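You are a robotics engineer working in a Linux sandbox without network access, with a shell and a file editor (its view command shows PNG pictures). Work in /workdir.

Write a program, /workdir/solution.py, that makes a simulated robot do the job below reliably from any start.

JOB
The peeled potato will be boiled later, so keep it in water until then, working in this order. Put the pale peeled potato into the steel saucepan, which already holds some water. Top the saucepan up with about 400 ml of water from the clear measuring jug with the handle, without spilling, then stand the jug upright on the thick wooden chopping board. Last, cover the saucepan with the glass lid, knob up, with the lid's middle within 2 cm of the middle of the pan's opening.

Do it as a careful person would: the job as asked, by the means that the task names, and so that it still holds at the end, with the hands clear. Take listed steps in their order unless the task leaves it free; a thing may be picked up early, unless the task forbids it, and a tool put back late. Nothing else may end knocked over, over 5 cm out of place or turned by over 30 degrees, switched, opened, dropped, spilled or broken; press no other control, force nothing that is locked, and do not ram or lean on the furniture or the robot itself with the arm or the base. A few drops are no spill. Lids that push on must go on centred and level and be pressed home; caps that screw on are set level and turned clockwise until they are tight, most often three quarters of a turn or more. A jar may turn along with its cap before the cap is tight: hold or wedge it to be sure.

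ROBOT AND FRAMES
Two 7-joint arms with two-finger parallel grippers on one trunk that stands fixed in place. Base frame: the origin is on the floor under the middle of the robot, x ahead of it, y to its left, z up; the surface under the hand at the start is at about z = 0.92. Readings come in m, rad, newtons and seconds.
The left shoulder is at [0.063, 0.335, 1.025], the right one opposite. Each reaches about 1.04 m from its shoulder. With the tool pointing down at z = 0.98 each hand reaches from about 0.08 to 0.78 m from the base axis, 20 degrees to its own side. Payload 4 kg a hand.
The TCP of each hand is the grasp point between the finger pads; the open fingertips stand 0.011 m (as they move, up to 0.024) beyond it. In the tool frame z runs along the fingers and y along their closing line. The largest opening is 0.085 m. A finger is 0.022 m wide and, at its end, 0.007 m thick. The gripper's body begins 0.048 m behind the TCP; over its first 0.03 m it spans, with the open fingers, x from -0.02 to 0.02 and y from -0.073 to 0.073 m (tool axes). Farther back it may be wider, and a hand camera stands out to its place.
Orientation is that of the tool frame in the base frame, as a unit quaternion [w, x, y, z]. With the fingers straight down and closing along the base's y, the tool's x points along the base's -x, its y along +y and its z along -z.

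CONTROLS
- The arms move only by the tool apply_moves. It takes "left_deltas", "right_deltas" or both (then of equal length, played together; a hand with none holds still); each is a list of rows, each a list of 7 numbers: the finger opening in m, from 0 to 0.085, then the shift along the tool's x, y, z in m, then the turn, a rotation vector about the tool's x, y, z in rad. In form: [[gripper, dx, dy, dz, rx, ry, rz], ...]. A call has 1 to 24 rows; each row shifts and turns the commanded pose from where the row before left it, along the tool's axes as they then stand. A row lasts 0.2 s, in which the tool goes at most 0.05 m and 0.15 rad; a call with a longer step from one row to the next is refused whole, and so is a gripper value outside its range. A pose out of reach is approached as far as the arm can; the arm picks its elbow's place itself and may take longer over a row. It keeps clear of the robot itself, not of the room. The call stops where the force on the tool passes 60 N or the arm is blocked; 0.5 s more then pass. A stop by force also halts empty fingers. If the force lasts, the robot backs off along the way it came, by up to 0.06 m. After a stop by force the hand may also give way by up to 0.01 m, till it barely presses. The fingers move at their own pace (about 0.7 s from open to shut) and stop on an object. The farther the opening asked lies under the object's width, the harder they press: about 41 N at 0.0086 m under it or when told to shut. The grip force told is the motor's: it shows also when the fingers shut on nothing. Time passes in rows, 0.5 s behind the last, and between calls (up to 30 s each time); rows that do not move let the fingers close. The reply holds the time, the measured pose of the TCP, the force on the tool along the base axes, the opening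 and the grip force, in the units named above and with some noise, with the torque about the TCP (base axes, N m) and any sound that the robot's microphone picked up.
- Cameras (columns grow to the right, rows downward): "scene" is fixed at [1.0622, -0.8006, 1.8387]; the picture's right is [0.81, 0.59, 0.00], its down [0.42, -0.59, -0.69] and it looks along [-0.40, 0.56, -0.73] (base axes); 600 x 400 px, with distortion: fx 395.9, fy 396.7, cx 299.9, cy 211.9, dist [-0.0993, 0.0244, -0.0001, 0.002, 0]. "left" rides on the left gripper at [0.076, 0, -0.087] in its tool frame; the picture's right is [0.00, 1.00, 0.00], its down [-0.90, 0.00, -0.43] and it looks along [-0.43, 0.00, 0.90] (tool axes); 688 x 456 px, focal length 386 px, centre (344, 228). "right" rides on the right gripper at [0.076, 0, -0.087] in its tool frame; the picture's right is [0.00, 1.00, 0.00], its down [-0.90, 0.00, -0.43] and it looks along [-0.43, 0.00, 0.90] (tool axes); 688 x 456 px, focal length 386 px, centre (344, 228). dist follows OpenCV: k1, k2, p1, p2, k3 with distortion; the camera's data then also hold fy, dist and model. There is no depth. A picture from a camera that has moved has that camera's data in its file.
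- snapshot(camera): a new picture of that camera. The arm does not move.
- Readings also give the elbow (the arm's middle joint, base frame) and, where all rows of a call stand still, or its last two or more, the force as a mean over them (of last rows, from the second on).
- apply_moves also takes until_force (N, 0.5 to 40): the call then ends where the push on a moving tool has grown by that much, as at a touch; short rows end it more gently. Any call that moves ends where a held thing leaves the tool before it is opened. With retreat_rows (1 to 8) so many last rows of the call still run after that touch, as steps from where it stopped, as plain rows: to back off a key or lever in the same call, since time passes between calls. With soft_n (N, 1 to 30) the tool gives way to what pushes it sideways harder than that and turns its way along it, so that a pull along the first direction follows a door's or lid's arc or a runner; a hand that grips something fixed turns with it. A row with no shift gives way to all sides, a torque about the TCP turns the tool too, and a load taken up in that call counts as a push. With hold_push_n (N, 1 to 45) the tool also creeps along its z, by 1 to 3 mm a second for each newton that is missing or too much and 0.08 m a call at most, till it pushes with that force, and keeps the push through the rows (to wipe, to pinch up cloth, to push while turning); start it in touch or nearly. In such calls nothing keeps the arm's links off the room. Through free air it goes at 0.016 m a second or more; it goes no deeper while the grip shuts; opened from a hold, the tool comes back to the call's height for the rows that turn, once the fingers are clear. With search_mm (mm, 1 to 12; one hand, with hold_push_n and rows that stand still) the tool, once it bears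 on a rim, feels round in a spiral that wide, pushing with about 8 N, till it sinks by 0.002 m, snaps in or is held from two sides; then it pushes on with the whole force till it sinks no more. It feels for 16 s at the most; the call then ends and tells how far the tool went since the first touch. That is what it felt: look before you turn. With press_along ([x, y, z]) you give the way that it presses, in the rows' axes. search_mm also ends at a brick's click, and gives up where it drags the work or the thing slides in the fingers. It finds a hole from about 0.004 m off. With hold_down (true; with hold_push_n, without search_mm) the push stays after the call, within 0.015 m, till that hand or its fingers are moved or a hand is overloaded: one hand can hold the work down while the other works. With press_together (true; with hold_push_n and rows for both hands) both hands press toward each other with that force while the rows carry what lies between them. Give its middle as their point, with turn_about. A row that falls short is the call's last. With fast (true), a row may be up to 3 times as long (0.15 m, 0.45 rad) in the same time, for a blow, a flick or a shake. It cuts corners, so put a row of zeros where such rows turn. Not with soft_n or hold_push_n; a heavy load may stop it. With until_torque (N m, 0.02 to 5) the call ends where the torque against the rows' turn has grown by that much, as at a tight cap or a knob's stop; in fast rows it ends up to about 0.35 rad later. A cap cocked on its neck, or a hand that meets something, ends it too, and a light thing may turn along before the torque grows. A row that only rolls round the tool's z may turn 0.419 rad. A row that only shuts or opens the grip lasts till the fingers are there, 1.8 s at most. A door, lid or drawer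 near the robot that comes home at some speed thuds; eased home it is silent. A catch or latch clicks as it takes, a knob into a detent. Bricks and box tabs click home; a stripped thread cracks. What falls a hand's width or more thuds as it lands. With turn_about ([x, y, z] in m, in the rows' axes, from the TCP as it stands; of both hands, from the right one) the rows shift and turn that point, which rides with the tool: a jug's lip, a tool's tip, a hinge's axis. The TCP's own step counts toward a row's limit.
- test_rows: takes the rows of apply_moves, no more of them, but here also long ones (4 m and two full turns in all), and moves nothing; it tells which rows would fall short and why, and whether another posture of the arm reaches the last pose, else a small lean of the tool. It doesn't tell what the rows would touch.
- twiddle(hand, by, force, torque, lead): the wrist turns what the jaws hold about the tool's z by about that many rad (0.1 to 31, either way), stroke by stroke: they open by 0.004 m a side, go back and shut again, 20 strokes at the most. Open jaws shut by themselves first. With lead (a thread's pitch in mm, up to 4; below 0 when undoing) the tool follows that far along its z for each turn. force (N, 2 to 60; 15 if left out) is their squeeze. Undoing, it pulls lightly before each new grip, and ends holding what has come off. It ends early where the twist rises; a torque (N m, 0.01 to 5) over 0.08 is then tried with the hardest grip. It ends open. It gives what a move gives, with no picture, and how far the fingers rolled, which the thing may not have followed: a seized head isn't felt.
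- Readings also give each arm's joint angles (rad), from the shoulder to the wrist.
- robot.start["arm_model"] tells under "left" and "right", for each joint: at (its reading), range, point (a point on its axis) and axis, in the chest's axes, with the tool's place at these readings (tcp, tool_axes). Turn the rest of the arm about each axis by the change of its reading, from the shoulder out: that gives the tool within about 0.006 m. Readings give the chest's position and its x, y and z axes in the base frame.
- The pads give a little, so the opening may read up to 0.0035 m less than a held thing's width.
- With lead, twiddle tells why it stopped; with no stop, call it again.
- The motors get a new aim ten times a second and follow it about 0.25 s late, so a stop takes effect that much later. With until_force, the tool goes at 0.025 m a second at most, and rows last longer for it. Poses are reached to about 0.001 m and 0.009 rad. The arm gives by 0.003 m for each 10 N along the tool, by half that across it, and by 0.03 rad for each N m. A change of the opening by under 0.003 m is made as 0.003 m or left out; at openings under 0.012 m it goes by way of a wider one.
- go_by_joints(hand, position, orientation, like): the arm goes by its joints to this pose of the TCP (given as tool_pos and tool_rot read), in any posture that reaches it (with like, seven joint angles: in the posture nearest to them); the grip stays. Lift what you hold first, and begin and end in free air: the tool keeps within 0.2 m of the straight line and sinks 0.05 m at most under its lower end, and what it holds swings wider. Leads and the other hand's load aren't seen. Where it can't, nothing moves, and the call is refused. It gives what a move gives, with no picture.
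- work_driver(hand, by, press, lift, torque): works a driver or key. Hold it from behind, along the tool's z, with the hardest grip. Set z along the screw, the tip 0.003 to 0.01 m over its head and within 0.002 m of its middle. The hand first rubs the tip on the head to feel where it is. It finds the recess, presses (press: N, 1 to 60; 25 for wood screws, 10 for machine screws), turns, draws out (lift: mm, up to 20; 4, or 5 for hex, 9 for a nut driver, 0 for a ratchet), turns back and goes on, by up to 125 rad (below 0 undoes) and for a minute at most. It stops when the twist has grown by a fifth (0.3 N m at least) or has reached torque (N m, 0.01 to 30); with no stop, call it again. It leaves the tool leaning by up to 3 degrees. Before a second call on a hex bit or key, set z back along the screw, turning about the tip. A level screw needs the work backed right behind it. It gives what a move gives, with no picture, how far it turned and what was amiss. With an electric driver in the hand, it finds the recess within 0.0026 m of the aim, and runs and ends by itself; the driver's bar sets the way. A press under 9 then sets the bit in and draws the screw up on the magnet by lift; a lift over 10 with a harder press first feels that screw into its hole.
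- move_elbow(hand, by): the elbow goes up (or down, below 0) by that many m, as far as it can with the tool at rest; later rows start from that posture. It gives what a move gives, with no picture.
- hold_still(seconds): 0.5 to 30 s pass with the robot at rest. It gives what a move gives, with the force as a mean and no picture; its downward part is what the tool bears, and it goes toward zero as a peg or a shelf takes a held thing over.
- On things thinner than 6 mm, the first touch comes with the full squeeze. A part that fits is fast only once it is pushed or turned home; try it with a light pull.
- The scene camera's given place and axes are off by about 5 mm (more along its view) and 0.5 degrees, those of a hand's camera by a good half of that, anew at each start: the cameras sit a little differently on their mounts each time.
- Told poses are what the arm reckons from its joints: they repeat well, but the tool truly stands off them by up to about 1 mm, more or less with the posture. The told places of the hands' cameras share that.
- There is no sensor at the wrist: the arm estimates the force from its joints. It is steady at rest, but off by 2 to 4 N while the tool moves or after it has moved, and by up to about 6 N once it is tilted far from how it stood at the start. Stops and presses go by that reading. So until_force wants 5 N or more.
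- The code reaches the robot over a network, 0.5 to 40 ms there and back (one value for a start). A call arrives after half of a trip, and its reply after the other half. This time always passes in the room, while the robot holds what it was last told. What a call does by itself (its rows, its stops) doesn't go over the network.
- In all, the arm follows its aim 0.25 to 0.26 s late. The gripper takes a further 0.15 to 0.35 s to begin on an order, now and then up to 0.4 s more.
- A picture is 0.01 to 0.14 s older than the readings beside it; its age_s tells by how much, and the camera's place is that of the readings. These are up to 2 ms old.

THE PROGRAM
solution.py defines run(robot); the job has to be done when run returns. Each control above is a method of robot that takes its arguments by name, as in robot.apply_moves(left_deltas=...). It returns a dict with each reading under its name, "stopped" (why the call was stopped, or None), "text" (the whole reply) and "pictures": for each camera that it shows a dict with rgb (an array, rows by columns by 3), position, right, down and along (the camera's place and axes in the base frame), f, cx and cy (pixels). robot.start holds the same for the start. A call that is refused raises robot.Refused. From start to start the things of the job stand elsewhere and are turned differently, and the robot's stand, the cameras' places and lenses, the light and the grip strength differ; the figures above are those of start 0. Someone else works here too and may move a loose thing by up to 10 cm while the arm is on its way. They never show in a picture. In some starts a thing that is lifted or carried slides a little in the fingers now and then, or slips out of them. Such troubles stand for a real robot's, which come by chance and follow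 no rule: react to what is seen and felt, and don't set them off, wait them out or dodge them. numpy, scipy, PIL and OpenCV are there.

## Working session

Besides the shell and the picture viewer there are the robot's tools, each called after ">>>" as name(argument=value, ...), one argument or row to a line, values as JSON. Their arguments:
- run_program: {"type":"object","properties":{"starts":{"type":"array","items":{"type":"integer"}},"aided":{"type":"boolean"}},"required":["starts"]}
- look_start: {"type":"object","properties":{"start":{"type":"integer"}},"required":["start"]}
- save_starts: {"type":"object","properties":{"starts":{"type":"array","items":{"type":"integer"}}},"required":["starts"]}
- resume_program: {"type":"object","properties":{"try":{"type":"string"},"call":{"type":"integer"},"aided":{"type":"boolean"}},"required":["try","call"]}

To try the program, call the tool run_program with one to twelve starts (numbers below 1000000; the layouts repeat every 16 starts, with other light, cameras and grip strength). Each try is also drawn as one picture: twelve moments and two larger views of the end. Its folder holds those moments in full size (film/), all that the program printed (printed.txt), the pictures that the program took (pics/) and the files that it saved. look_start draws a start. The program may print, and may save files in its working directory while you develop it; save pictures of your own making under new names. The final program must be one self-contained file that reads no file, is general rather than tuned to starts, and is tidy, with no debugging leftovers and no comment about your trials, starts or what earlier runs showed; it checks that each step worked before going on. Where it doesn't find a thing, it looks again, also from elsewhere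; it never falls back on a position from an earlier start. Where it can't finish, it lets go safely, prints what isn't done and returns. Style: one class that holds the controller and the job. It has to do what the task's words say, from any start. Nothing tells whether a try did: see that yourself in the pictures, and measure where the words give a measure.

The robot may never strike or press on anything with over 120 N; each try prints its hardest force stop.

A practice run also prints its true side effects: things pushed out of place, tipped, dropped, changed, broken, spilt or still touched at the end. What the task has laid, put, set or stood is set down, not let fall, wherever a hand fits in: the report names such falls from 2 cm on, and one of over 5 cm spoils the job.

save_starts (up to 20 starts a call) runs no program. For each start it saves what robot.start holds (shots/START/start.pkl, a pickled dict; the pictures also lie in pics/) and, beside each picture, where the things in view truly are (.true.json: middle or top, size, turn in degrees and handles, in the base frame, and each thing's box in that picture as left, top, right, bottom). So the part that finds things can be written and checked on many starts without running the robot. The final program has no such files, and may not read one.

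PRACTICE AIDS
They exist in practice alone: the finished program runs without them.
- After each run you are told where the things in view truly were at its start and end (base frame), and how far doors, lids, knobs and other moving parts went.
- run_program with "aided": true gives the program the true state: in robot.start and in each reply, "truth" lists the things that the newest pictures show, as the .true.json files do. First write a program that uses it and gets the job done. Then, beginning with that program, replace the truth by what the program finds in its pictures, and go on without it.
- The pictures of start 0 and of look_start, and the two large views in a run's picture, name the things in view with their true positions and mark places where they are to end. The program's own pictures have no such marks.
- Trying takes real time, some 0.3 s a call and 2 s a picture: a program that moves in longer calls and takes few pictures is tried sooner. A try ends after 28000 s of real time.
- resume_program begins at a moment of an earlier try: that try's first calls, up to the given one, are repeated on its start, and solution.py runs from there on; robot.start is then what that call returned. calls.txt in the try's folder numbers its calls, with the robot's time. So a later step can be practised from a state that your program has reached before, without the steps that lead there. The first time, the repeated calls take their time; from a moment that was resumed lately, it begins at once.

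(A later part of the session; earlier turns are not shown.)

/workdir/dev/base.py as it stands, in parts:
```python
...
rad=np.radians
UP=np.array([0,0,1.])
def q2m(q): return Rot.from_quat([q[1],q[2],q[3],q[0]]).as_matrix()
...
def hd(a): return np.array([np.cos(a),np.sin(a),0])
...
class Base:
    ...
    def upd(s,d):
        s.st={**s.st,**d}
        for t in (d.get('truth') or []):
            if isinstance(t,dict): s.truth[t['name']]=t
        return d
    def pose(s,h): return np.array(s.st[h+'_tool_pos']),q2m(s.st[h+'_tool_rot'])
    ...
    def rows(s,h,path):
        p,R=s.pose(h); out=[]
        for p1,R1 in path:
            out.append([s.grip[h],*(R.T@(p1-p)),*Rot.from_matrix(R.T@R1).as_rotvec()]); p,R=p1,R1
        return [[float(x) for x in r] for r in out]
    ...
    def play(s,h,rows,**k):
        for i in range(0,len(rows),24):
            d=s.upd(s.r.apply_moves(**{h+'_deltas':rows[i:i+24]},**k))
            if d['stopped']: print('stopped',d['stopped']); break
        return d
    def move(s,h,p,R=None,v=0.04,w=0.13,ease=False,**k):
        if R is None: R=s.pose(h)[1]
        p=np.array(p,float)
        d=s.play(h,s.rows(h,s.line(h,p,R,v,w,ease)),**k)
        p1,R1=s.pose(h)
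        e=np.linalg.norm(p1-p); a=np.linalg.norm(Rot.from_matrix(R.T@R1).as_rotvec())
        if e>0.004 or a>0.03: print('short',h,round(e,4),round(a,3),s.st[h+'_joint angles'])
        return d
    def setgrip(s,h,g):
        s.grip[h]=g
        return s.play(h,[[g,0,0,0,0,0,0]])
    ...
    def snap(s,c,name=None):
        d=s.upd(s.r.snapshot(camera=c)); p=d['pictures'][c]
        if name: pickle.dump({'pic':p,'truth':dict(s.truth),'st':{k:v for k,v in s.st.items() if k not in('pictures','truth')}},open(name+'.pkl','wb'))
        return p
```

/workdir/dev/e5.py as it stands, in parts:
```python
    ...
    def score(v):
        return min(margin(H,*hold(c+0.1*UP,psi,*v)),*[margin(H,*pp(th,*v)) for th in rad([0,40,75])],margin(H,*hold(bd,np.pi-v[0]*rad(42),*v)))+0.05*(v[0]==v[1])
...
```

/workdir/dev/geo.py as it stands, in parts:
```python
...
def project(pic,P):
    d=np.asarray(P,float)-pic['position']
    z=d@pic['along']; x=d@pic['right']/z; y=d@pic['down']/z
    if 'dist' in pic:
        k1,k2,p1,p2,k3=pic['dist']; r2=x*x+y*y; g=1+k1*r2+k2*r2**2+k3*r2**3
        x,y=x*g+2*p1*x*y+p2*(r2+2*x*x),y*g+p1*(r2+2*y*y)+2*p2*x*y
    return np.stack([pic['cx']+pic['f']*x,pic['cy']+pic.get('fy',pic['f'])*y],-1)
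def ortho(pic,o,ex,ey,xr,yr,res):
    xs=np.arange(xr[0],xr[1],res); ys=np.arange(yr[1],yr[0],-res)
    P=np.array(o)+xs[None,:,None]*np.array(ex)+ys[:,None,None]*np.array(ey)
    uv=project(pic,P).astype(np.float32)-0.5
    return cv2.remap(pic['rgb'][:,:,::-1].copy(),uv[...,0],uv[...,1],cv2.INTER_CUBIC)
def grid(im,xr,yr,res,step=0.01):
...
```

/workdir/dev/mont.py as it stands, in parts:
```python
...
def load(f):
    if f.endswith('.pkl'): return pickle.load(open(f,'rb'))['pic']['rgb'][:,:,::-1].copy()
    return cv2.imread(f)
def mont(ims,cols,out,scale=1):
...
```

View /tmp/m.png

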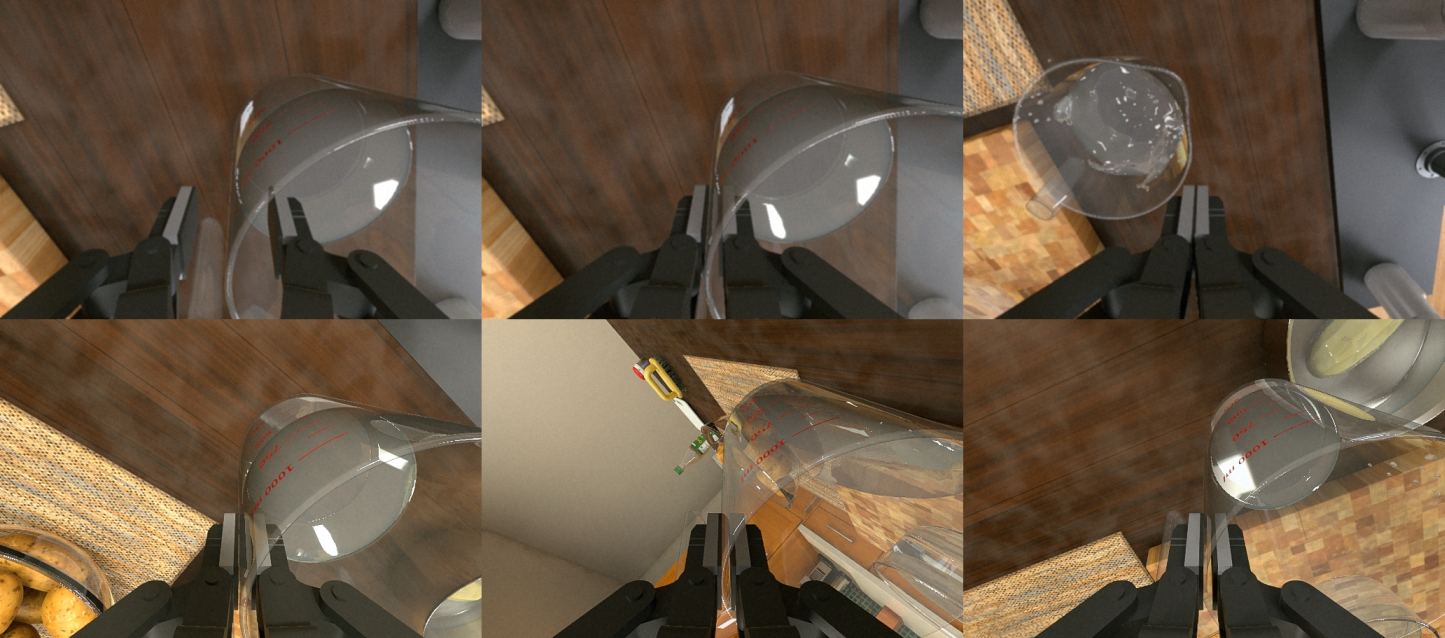

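```bash
cd /workdir; cat > dev/e6.py <<'E'
def run(robot):
    b=Base(robot); H='right'; b.grip[H]=0
    g,R=b.pose(H)
    def rep(tag):
        b.snap(H); j=b.truth['measuring jug']; t=b.st
        print(tag,t['clock'],j['centre'],j['yaw'],j['tilt'],'z',t[H+'_tool_pos'][2],'w',t[H+'_gripper_width'],t[H+'_grasp_force'],'Fz',t[H+'_ft_force'][2])
    for z in [0.005,0.01,0.02,0.03,0.04,0.05,0.06,0.08,0.1]:
        d=b.move(H,g+z*UP,R,v=0.005); rep(z)
        if d['stopped']: print(d['text'][-300:]); break
    b.upd(robot.hold_still(seconds=5)); rep('wait')
E
cat dev/base.py dev/e6.py > solution.py
```

```text
(no output)
```

>>> resume_program(
  try="006_start3",
  call=43,
  aided=true,
)

```text
start 3: the program ran to its end; ended at 67 s after 20 calls; force stops 0; side effects: measuring jug is still touched; picture: runs/007_start3/film.png
truly, at the start (base frame, m): peeled potato middle [0.69, 0.019, 0.982], turned -71.0 degrees; saucepan middle [0.371, 0.171, 0.969], turned 84.0 degrees; measuring jug middle [0.368, -0.288, 0.992], turned 26.0 degrees; chopping board middle [0.809, -0.128, 0.94], turned -90.0 degrees; saucepan lid middle [0.354, 0.469, 0.949], turned -93.0 degrees
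truly, at the end (base frame, m): peeled potato middle [0.357, 0.092, 0.948], turned -72.0 degrees; saucepan middle [0.371, 0.171, 0.969], turned 84.0 degrees; measuring jug middle [0.367, -0.289, 1.072], turned 26.0 degrees; chopping board middle [0.809, -0.128, 0.94], turned -90.0 degrees; saucepan lid middle [0.354, 0.469, 0.949], turned -93.0 degrees; potato middle [0.725, -0.466, 0.992], turned -134.0 degrees; potato middle [0.711, -0.539, 0.954], turned -85.0 degrees; potato middle [0.798, -0.455, 1.008], turned 5.0 degrees; potato middle [0.747, -0.556, 1.003], turned 2.0 degrees; large glass bowl middle [0.758, -0.534, 0.979], turned -90.0 degrees
0.005 51.9 [0.369, -0.289, 0.994] 28.0 1 z 1.0425 w 0.0051 21.7 Fz -8.0
0.01 52.9 [0.367, -0.289, 1.006] 28.0 0 z 1.0534 w 0.0051 21.1 Fz -6.3
0.02 53.9 [0.368, -0.289, 1.005] 26.0 0 z 1.0591 w 0.0051 22.0 Fz -7.7
0.03 55.0 [0.368, -0.289, 1.016] 26.0 0 z 1.07 w 0.0051 20.6 Fz -9.0
0.04 55.9 [0.365, -0.29, 1.012] 25.0 1 z 1.0788 w 0.0051 20.8 Fz -2.3
0.05 57.0 [0.368, -0.29, 1.023] 26.0 1 z 1.0907 w 0.0051 21.3 Fz -8.7
0.06 58.0 [0.367, -0.29, 1.032] 26.0 1 z 1.0997 w 0.0051 21.1 Fz -7.4
0.08 59.5 [0.367, -0.291, 1.052] 26.0 1 z 1.1197 w 0.0051 21.5 Fz -8.7
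0.1 61.1 [0.367, -0.289, 1.072] 26.0 1 z 1.1394 w 0.0051 21.0 Fz -8.5
wait 66.6 [0.367, -0.289, 1.072] 26.0 1 z 1.1397 w 0.0051 21.4 Fz -8.3
```

```bash
cd /workdir; cat > dev/e6.py <<'E'
def run(robot):
    b=Base(robot); H='right'; b.grip[H]=0
    g,R=b.pose(H); out=[]
    def rep(tag):
        b.snap(H); j=b.truth['measuring jug']; t=b.st
        out.append(f"{tag}@{t['clock']:.0f}:{(j['centre'][2]-0.992-t[H+'_tool_pos'][2]+g[2])*1000:.0f}/{j['tilt']}/{j['yaw']:.0f}")
    def regrip():
        b.move(H,g+0.02*UP,R,v=0.005); b.move(H,g-0.002*UP,R,v=0.003,until_force=7); b.setgrip(H,0.03); b.move(H,g,R); b.setgrip(H,0); out.append('\n')
    for rnd,v in enumerate([0.002,0.005,0.02,0.02]):
        for z in [0.015,0.03,0.045]:
            b.move(H,g+z*UP,R,v=v); rep(z)
        b.upd(robot.hold_still(seconds=5)); rep('wait')
        if rnd==3:
            for amp in [0.005,0.01,0.02,0.04]:
                b.play(H,b.rows(H,[(g+(0.045+z)*UP,R) for z in [amp,0]*4])); rep(f'shake{amp}')
        regrip()
    print(' '.join(out))
E
cat dev/base.py dev/e6.py > solution.py
```

```text
(no output)
```

>>> resume_program(
  try="006_start3",
  call=43,
  aided=true,
)

```text
start 3: the program ran to its end; ended at 125 s after 60 calls; force stops 0; side effects: measuring jug is still touched; picture: runs/008_start3/film.png
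truly, at the start (base frame, m): peeled potato middle [0.69, 0.019, 0.982], turned -71.0 degrees; saucepan middle [0.371, 0.171, 0.969], turned 84.0 degrees; measuring jug middle [0.368, -0.288, 0.992], turned 26.0 degrees; chopping board middle [0.809, -0.128, 0.94], turned -90.0 degrees; saucepan lid middle [0.354, 0.469, 0.949], turned -93.0 degrees
truly, at the end (base frame, m): peeled potato middle [0.357, 0.092, 0.948], turned -72.0 degrees; saucepan middle [0.371, 0.171, 0.969], turned 84.0 degrees; measuring jug middle [0.368, -0.289, 0.992], turned 27.0 degrees; chopping board middle [0.809, -0.128, 0.94], turned -90.0 degrees; saucepan lid middle [0.354, 0.469, 0.949], turned -93.0 degrees; potato middle [0.725, -0.466, 0.992], turned -134.0 degrees; potato middle [0.711, -0.539, 0.954], turned -85.0 degrees; potato middle [0.798, -0.455, 1.008], turned 5.0 degrees; large glass bowl middle [0.758, -0.534, 0.979], turned -90.0 degrees; potato middle [0.747, -0.556, 1.003], turned 2.0 degrees; potato middle [0.78, -0.532, 0.954], turned -99.0 degrees; glass water bowl middle [0.81, -0.118, 1.003], turned -90.0 degrees
stopped stopped in row 8 (right hand): the force on the tool changed by as much as was asked; the commanded pose now lies on the row's line, as far along as the tool got
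short right 0.0093 0.007 [-0.024, 0.164, -0.059, 1.679, -0.019, 1.368, -1.887]
0.015@53:-0/1/28 0.03@55:-7/1/28 0.045@58:-6/0/28 wait@63:-6/0/28 
 0.015@71:-1/1/28 0.03@72:0/0/28 0.045@74:0/1/28 wait@79:-0/1/28 
 0.015@88:3/1/28 0.03@88:3/0/28 0.045@89:3/0/28 wait@94:3/0/28 
 0.015@102:0/1/27 0.03@103:0/0/27 0.045@104:0/1/27 wait@109:-0/1/27 shake0.005@111:-0/0/27 shake0.01@114:0/0/27 shake0.02@116:-0/0/27 shake0.04@118:-0/1/27
```

```bash
cd /workdir; cat > dev/e6.py <<'E'
def run(robot):
    b=Base(robot); H='right'; b.grip[H]=0
    g,R=b.pose(H); out=[]
    def rep(tag):
        b.snap(H); j=b.truth['measuring jug']; t=b.st
        out.append(f"{tag}@{t['clock']:.1f}:{(j['centre'][2]-0.992-t[H+'_tool_pos'][2]+g[2])*1000:.0f}/{j['tilt']}/{j['yaw']:.0f} {j['centre']} w{t[H+'_gripper_width']}")
    d=b.move(H,g+0.11*UP,R,v=0.008); rep('up'); print([k for k in d if 'left' not in k])
    for k in range(3):
        b.move(H,g+0.11*UP+[0.1,0,0],R,v=0.02); rep('out')
        b.move(H,g+0.11*UP,R,v=0.02); rep('in')
    print('\n'.join(out))
E
cat dev/base.py dev/e6.py > solution.py
```

```text
(no output)
```

>>> resume_program(
  try="006_start3",
  call=43,
  aided=true,
)

```text
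start 3: the program ran to its end; ended at 65 s after 14 calls; force stops 0; side effects: measuring jug is still touched; picture: runs/009_start3/film.png
truly, at the start (base frame, m): peeled potato middle [0.69, 0.019, 0.982], turned -71.0 degrees; saucepan middle [0.371, 0.171, 0.969], turned 84.0 degrees; measuring jug middle [0.368, -0.288, 0.992], turned 26.0 degrees; chopping board middle [0.809, -0.128, 0.94], turned -90.0 degrees; saucepan lid middle [0.354, 0.469, 0.949], turned -93.0 degrees
truly, at the end (base frame, m): peeled potato middle [0.357, 0.092, 0.948], turned -72.0 degrees; saucepan middle [0.371, 0.171, 0.969], turned 84.0 degrees; measuring jug middle [0.367, -0.289, 1.091], turned 27.0 degrees; chopping board middle [0.809, -0.128, 0.94], turned -90.0 degrees; saucepan lid middle [0.354, 0.469, 0.949], turned -93.0 degrees; potato middle [0.725, -0.466, 0.992], turned -134.0 degrees; potato middle [0.711, -0.539, 0.954], turned -85.0 degrees; potato middle [0.798, -0.455, 1.008], turned 5.0 degrees; potato middle [0.747, -0.556, 1.003], turned 2.0 degrees
['stopped', 'text', 'clock', 'right_tool_pos', 'right_tool_rot', 'right_ft_force', 'right_wrist_torque', 'right_gripper_width', 'right_grasp_force', 'right_joint angles', 'right_elbow', "right joints allow a turn about the tool's z of", 'chest position', 'chest axes', 'truth', 'pictures']
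up@54.6:-7/1/28 [0.367, -0.289, 1.095] w0.0051
out@56.4:-7/1/28 [0.468, -0.289, 1.094] w0.0051
in@58.1:-12/0/26 [0.367, -0.29, 1.091] w0.0051
out@59.8:-12/1/26 [0.468, -0.289, 1.089] w0.0051
in@61.5:-12/1/27 [0.367, -0.29, 1.09] w0.0051
out@63.2:-12/1/27 [0.468, -0.289, 1.09] w0.0051
in@65.0:-11/0/27 [0.367, -0.289, 1.091] w0.0051
```

```bash
cd /workdir; cat > dev/ov.py <<'E'
import sys; sys.path.insert(0,'/workdir/dev')
from geo import *; from mont import *; from base import *
def L(run,name): return pickle.load(open(f'/workdir/runs/{run}/{name}.pkl','rb'))
def jugtruth(d):
    j=d['truth']['measuring jug']; psi=rad(j['yaw']); c=np.array(j['centre'])-0.0165*hd(psi); c[2]=j['foot_top_z'][0]; return c,psi
def circ(c,r,n=60): a=np.linspace(0,2*np.pi,n,endpoint=False); return np.array(c)+r*np.stack([np.cos(a),np.sin(a),0*a],1)
def dots(im,pic,P,col,s=1):
    for u,v in project(pic,P):
        if abs(u)<3000 and abs(v)<3000: cv2.circle(im,(int(round((u-.5)*s*16)),int(round((v-.5)*s*16))),14,col,-1,cv2.LINE_AA,4)
def bgr(pic): return pic['rgb'][:,:,::-1].copy()
E
python3 - <<'E'
import sys; sys.path.insert(0,'dev')
from ov import *
ims=[]
for s in [1,4,11]:
  for n in ['jug_top','jug_shut','jug_back']:
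    d=L(f'006_start{s}',n); p=d['pic']; c,psi=jugtruth(d); im=bgr(p)
    if n!='jug_back':
        dots(im,p,circ(c+[0,0,.144],0.059,40),(0,255,0)); dots(im,p,circ(c,0.05,20),(0,255,255))
    ims.append(im[:400,100:] if n!='jug_top' else cv2.resize(im[78:378,123:564],(588,400),interpolation=cv2.INTER_CUBIC))
mont(ims,3,'/tmp/m.png')
E
```

```text
(no output)
```

View /tmp/m.png

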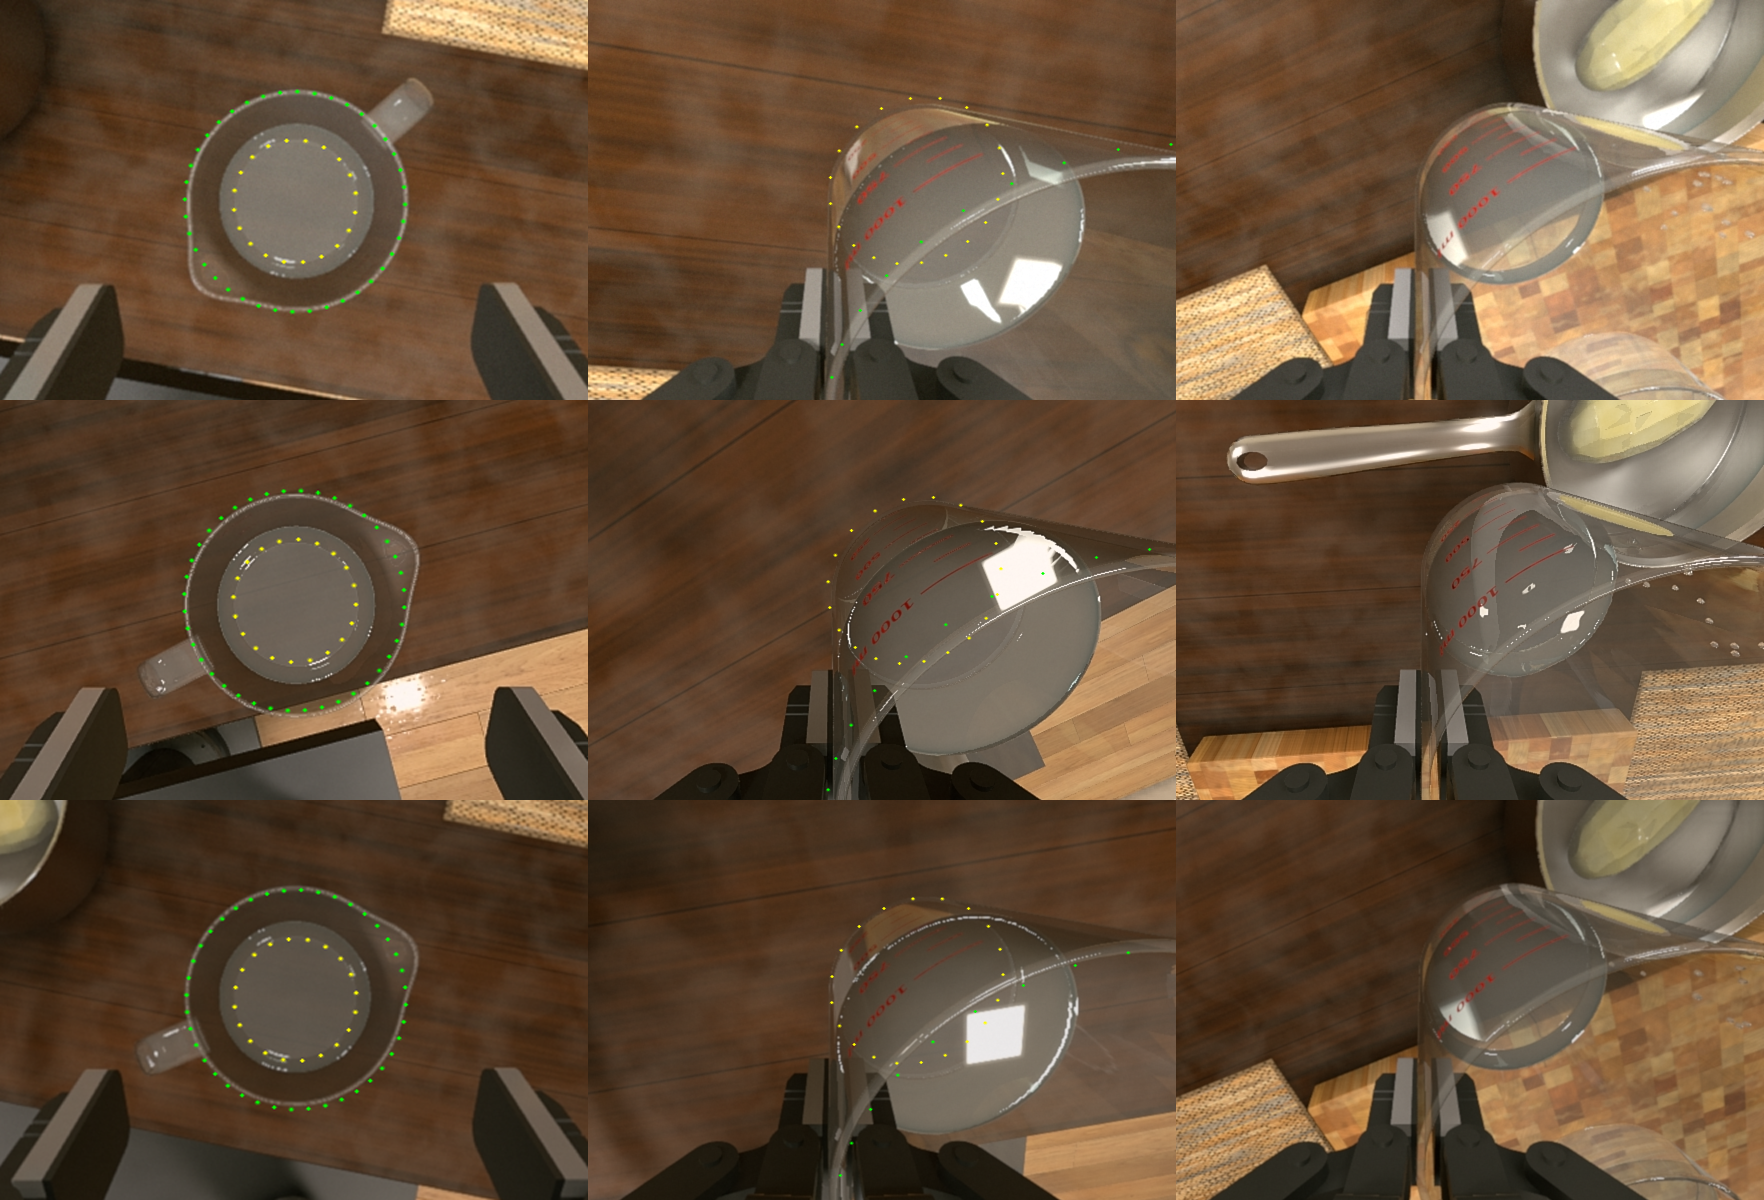

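```bash
cd /workdir; python3 - <<'E'
import sys; sys.path.insert(0,'dev')
from ov import *
from scipy.optimize import minimize
S=[0,1,2,3,4,7,8,11]
def polar(p,c,rs,angs):
    P=c+rs[:,None,None]*np.stack([np.cos(angs),np.sin(angs),0*angs],1)[None]
    uv=project(p,P).astype(np.float32)-.5
    return cv2.remap(bgr(p),uv[...,0],uv[...,1],cv2.INTER_CUBIC).astype(np.float32)
def centre(p,c,r,angs):
    rs=np.arange(r-0.008,r+0.008,0.0002)
    for k in range(4):
        im=polar(p,c,rs,angs)[...,0]; im=cv2.GaussianBlur(im,(0,0),2); rr=rs[np.argmax(im-cv2.GaussianBlur(im,(1,0),sigmaX=0.1,sigmaY=10),0)]
        A=np.stack([np.cos(angs),np.sin(angs),np.ones(len(angs))],1); w=np.ones(len(angs))
        for i in range(8): x=np.linalg.lstsq(A*w[:,None],rr*w,rcond=None)[0]; w=1/np.sqrt(1+((rr-A@x)/0.0004)**2)
        c=c+[x[0],x[1],0]
    return c,x[2]
acc=[];acp=[];acl=[]
for s in S:
    d=L(f'006_start{s}','jug_top'); p=d['pic']; c,psi=jugtruth(d); c=c+[0,0,0.144]
    c1,r=centre(p,c,0.059,psi+np.linspace(-2.2,2.2,200))
    xr=(-0.08,0.12); yr=(-0.075,0.075)
    acc.append(ortho(p,c1,hd(psi),hd(psi+np.pi/2),xr,yr,0.00025).astype(float))
    d=L(f'006_start{s}','pan_top'); pn=d['truth']['saucepan']; a=rad(pn['yaw']); pc=np.array(pn['centre'])-0.083*hd(a); pc[2]=1.016
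    c2,r2=centre(d['pic'],pc,0.087,np.linspace(-3,3,200)); acp.append(ortho(d['pic'],c2,hd(a),hd(a+np.pi/2),(-0.1,0.3),(-0.15,0.15),0.0005).astype(float))
    d=L(f'006_start{s}','lid_top'); lc=np.array(d['truth']['saucepan lid']['centre']); lc[2]=0.93
    c3,r3=centre(d['pic'],lc,0.085,np.linspace(-3,3,200)); acl.append(ortho(d['pic'],c3,hd(0),hd(np.pi/2),(-0.1,0.1),(-0.075,0.075),0.00025).astype(float))
    print(s,'jug',np.round((c1-c)[:2]*1e3,1),np.round(((c1-c)@hd(psi))*1e3,1),round(r*1e3,1),'pan',np.round((c2-pc)[:2]*1e3,1),round(r2*1e3,1),'lid',np.round((c3-lc)[:2]*1e3,1),round(r3*1e3,1))
m=lambda a:np.clip(np.mean(a,0)*1.3,0,255).astype(np.uint8)
d=L('006_start1','lid_hover03')
mont([grid(m(acc),(-0.08,0.12),(-0.075,0.075),0.00025),grid(m(acp),(-0.1,0.3),(-0.15,0.15),0.0005,0.02),grid(m(acl),(-0.1,0.1),(-0.075,0.075),0.00025),bgr(d['pic'])],2,'/tmp/m.png')
E
```

```text
0 jug [0.3 1.1] -0.1 58.8 pan [-4.5  1.1] 86.9 lid [-7.7  1.9] 84.4
1 jug [ 0.6 -1.2] 1.2 58.2 pan [-2.5  2.7] 86.6 lid [-3.1 -0.5] 85.8
2 jug [-3.2 -1. ] -2.3 58.2 pan [-2.   2.1] 88.5 lid [0.8 1.2] 86.6
3 jug [1.9 5.6] 4.2 58.2 pan [0.5 2. ] 86.3 lid [-2.4  1.7] 88.1
4 jug [-3.  -0.4] 0.3 59.1 pan [ 0.3 -1.5] 86.8 lid [-2.2 -2.4] 86.2
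7 jug [-1.7 -2.8] -1.1 59.0 pan [ 2.  -2.2] 88.5 lid [-1.6  1.7] 86.0
8 jug [-2.9  5.8] 5.9 59.5 pan [ 2.6 -1.6] 88.6 lid [-3.1  1.4] 86.0
11 jug [1.7 1.1] -0.1 58.1 pan [2.1 3.2] 87.4 lid [-0.4  0.9] 86.3
```

View /tmp/m.png

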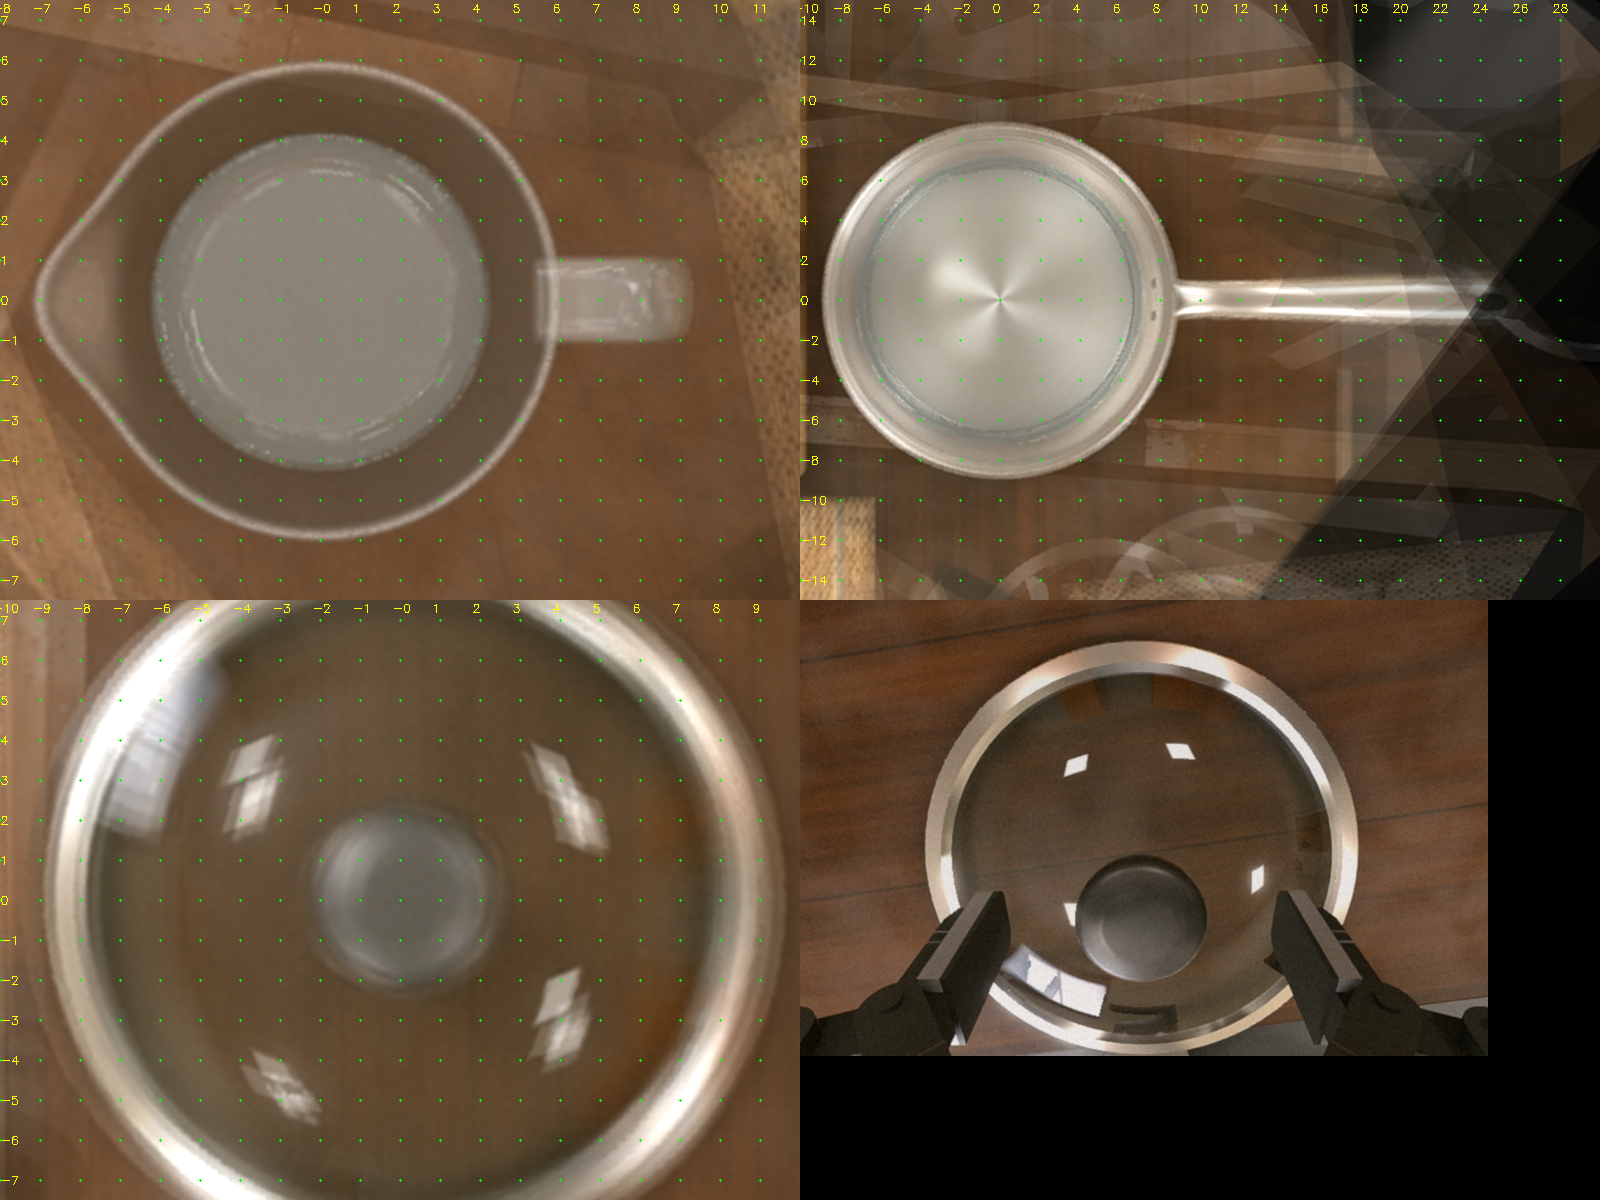

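```bash
cd /workdir; cat > dev/v_core.py <<'E'
import cv2
import numpy as np
from scipy.spatial.transform import Rotation

rad = np.radians
UP = np.array([0.0, 0.0, 1.0])
TABLE = 0.92


def unit(v):
    return v / np.linalg.norm(v, axis=-1, keepdims=True)


def wrap(angle):
    return (angle + np.pi) % (2 * np.pi) - np.pi


def heading(angle):
    """Level unit vector(s) at an azimuth."""
    angle = np.asarray(angle, float)
    return np.stack([np.cos(angle), np.sin(angle), np.zeros_like(angle)], -1)


def azimuth(v):
    return np.arctan2(v[..., 1], v[..., 0])


def turn(rotvec):
    return Rotation.from_rotvec(rotvec).as_matrix()


def project(pic, points):
    """Pixel (column, row) of points; those behind the camera land far outside."""
    d = points - pic["position"]
    depth = np.maximum(d @ pic["along"], 1e-3)
    x, y = d @ pic["right"] / depth, d @ pic["down"] / depth
    return pic["cx"] - 0.5 + pic["f"] * x, pic["cy"] - 0.5 + pic["f"] * y


def backproject(pic, u, v, height):
    """Where the rays of pixels meet a level plane."""
    x = (np.asarray(u, float)[..., None] + 0.5 - pic["cx"]) / pic["f"]
    y = (np.asarray(v, float)[..., None] + 0.5 - pic["cy"]) / pic["f"]
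    ray = pic["along"] + x * pic["right"] + y * pic["down"]
    return pic["position"] + ray * (height - pic["position"][2]) / np.minimum(ray[..., 2:], -1e-3)


def sample(image, u, v):
    """Image values at pixels (arrays of one shape); zero outside."""
    maps = [np.clip(a, -9, 9999).astype(np.float32).reshape(-1, a.shape[-1]) for a in (u, v)]
    return cv2.remap(image, *maps, cv2.INTER_LINEAR).reshape(u.shape + image.shape[2:])


def finger_mask(pic, opening):
    """1 where a hand camera sees past its own fingers."""
    mask = np.ones(pic["rgb"].shape[:2], np.uint8)
    gap = max(2900 * opening / 2 - 8, 0)
    tip = np.interp(opening, [0.0, 0.05, 0.085], [258, 262, 284])
    outline = np.array([[gap, tip], [gap + 50, tip], [gap + 95, tip + 60], [gap + 150, tip + 90],
                        [gap + 290, 460], [gap + 15, 460], [gap, tip + 60]])
    for side in (-1, 1):
        cv2.fillPoly(mask, [np.int32(outline * [side, 1] + [pic["cx"], 0])], 0)
    return mask.astype(np.float32)


def edge_field(pic, blur):
    """Per pixel: edge direction as a double-angle vector of length 0 to 1, and visibility."""
    fields = pic.setdefault("fields", {})
    if not fields:
        image = cv2.GaussianBlur(pic["rgb"].astype(np.float32), (0, 0), 0.8)
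        gx, gy = cv2.Sobel(image, -1, 1, 0), cv2.Sobel(image, -1, 0, 1)
        tensor = np.dstack([(gx * gx - gy * gy).sum(2), (2 * gx * gy).sum(2), (gx * gx + gy * gy).sum(2)])
        tensor = cv2.GaussianBlur(tensor, (0, 0), 1.0)
        energy = tensor[..., 2]
        scale = cv2.dilate(energy, np.ones((5, 5))) + 2.0 * np.percentile(energy, 25) + 100.0
        fields[0] = np.dstack([tensor[..., :2] / scale[..., None], np.ones_like(scale)]) * pic["clear"][..., None]
    if blur not in fields:
        fields[blur] = cv2.GaussianBlur(fields[0], (0, 0), blur)
    return fields[blur]


def edge_support(pic, points, tangents, blur=0):
    """How well the picture has an edge along each curve point (-1 to 1), and whether it is seen."""
    u, v = project(pic, points)
    du, dv = project(pic, points + 1e-4 * tangents)
    du, dv = du - u, dv - v
    field = sample(edge_field(pic, blur), u, v)
    along = field[..., 0] * (dv * dv - du * du) - field[..., 1] * 2 * du * dv
    return along / (du * du + dv * dv + 1e-12), field[..., 2]


def edge_score(pic, points, tangents):
    """Mean edge support over the part of a curve in view; low if little is in view."""
    support, seen = edge_support(pic, points, tangents)
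    return float(support.sum() / max(seen.sum(), 0.4 * seen.size))


def fit(score, guess, spread, blurs=(6, 4, 3, 2, 1, 1, 0, 0, 0, 0), samples=400):
    """Cross-entropy search for the parameters that maximise score(parameter rows, blur)."""
    random = np.random.default_rng(0)
    mean, spread = np.array(guess, float), np.array(spread, float)
    root = np.diag(spread)
    for blur in blurs:
        rows = mean + random.standard_normal((samples, len(mean))) @ root.T
        rows[0] = mean
        best = rows[np.argsort(-score(rows, blur))[:max(samples // 16, 12)]]
        steps = best - mean
        mean = best.mean(0)
        cover = np.atleast_2d(np.cov(best.T)) + 0.3 * steps.T @ steps / len(best)
        root = np.linalg.cholesky(cover + np.diag((0.02 * spread) ** 2))
    return mean


def circle(centres, radius, count=60):
    """Points and tangents of level circles; centres is (..., 3)."""
    angles = np.arange(count) * 2 * np.pi / count
    points = centres[..., None, :] + np.asarray(radius)[..., None, None] * heading(angles)
    return points, np.broadcast_to(heading(angles + np.pi / 2), points.shape)


def segments(ends, count):
    """Points and tangents along straight lines, given as (..., line, 2, 3)."""
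    ends = np.asarray(ends, float)
    first, step = ends[..., :1, :], ends[..., 1:, :] - ends[..., :1, :]
    points = first + step * ((np.arange(count) + 0.5) / count)[:, None]
    shape = ends.shape[:-3] + (-1, 3)
    return points.reshape(shape), np.broadcast_to(unit(step), points.shape).reshape(shape)


def join(*curves):
    return tuple(np.concatenate(part, -2) for part in zip(*curves))
E
cat >> dev/ov.py <<'E'
from v_core import *
def view(run,name,hand=None,off=None):
    d=L(run,name); p=dict(d['pic']); st=d['st']
    hand=min(('left','right'),key=lambda h:np.linalg.norm(np.array(st[h+'_tool_pos'])-p['position']))
    p['tcp']=np.array(st[hand+'_tool_pos']); p['axes']=q2m(st[hand+'_tool_rot']); p['opening']=st[hand+'_gripper_width']; p['hand']=hand
    p['clear']=finger_mask(p,p['opening']); p['truth']=d['truth']
    if off is not None: p['position']=p['position']+p['axes']@off[hand]
    return p
def dots(im,pic,P,col,s=1):
    U,V=project(pic,np.asarray(P).reshape(-1,3))
    for u,v in zip(U,V):
        if abs(u)<3000 and abs(v)<3000: cv2.circle(im,(int(round(((u+.5)*s-.5)*16)),int(round(((v+.5)*s-.5)*16))),14,col,-1,cv2.LINE_AA,4)
E
python3 - <<'E'
import sys; sys.path.insert(0,'dev')
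from ov import *
ims=[]
for s,n in [(1,'near_l'),(3,'far_r'),(8,'near_r')]:
    p=view(f'006_start{s}',n); im=cv2.resize(bgr(p),None,fx=2,fy=2,interpolation=cv2.INTER_CUBIC)
    im=(255*(im/255)**0.6).astype(np.uint8)
    E=[]
    for sd in (-1,1):
        y0,y1=sd*0.0426,sd*0.0496
        E+=[[[.011,y0,.011],[.011,y0,-.0265]],[[.011,y1,.011],[.011,y1,-.0265]],[[.011,y0,-.0265],[.011,y1,-.0265]],[[.011,y0,.011],[-.011,y0,.011]],[[.011,y0,.011],[.011,y1,.011]],[[-.011,y0,.011],[-.011,y0,-.0265]]]
    P,T=segments(E,6); dots(im,p,p['tcp']+P@p['axes'].T,(0,255,0),2)
    cs,_=cv2.findContours(cv2.resize(1-p['clear'],None,fx=2,fy=2).astype(np.uint8),0,1); cv2.drawContours(im,cs,-1,(0,0,255),1)
    ims.append(im[540:])
mont(ims,1,'/tmp/m.png')
E
```

```text
(no output)
```

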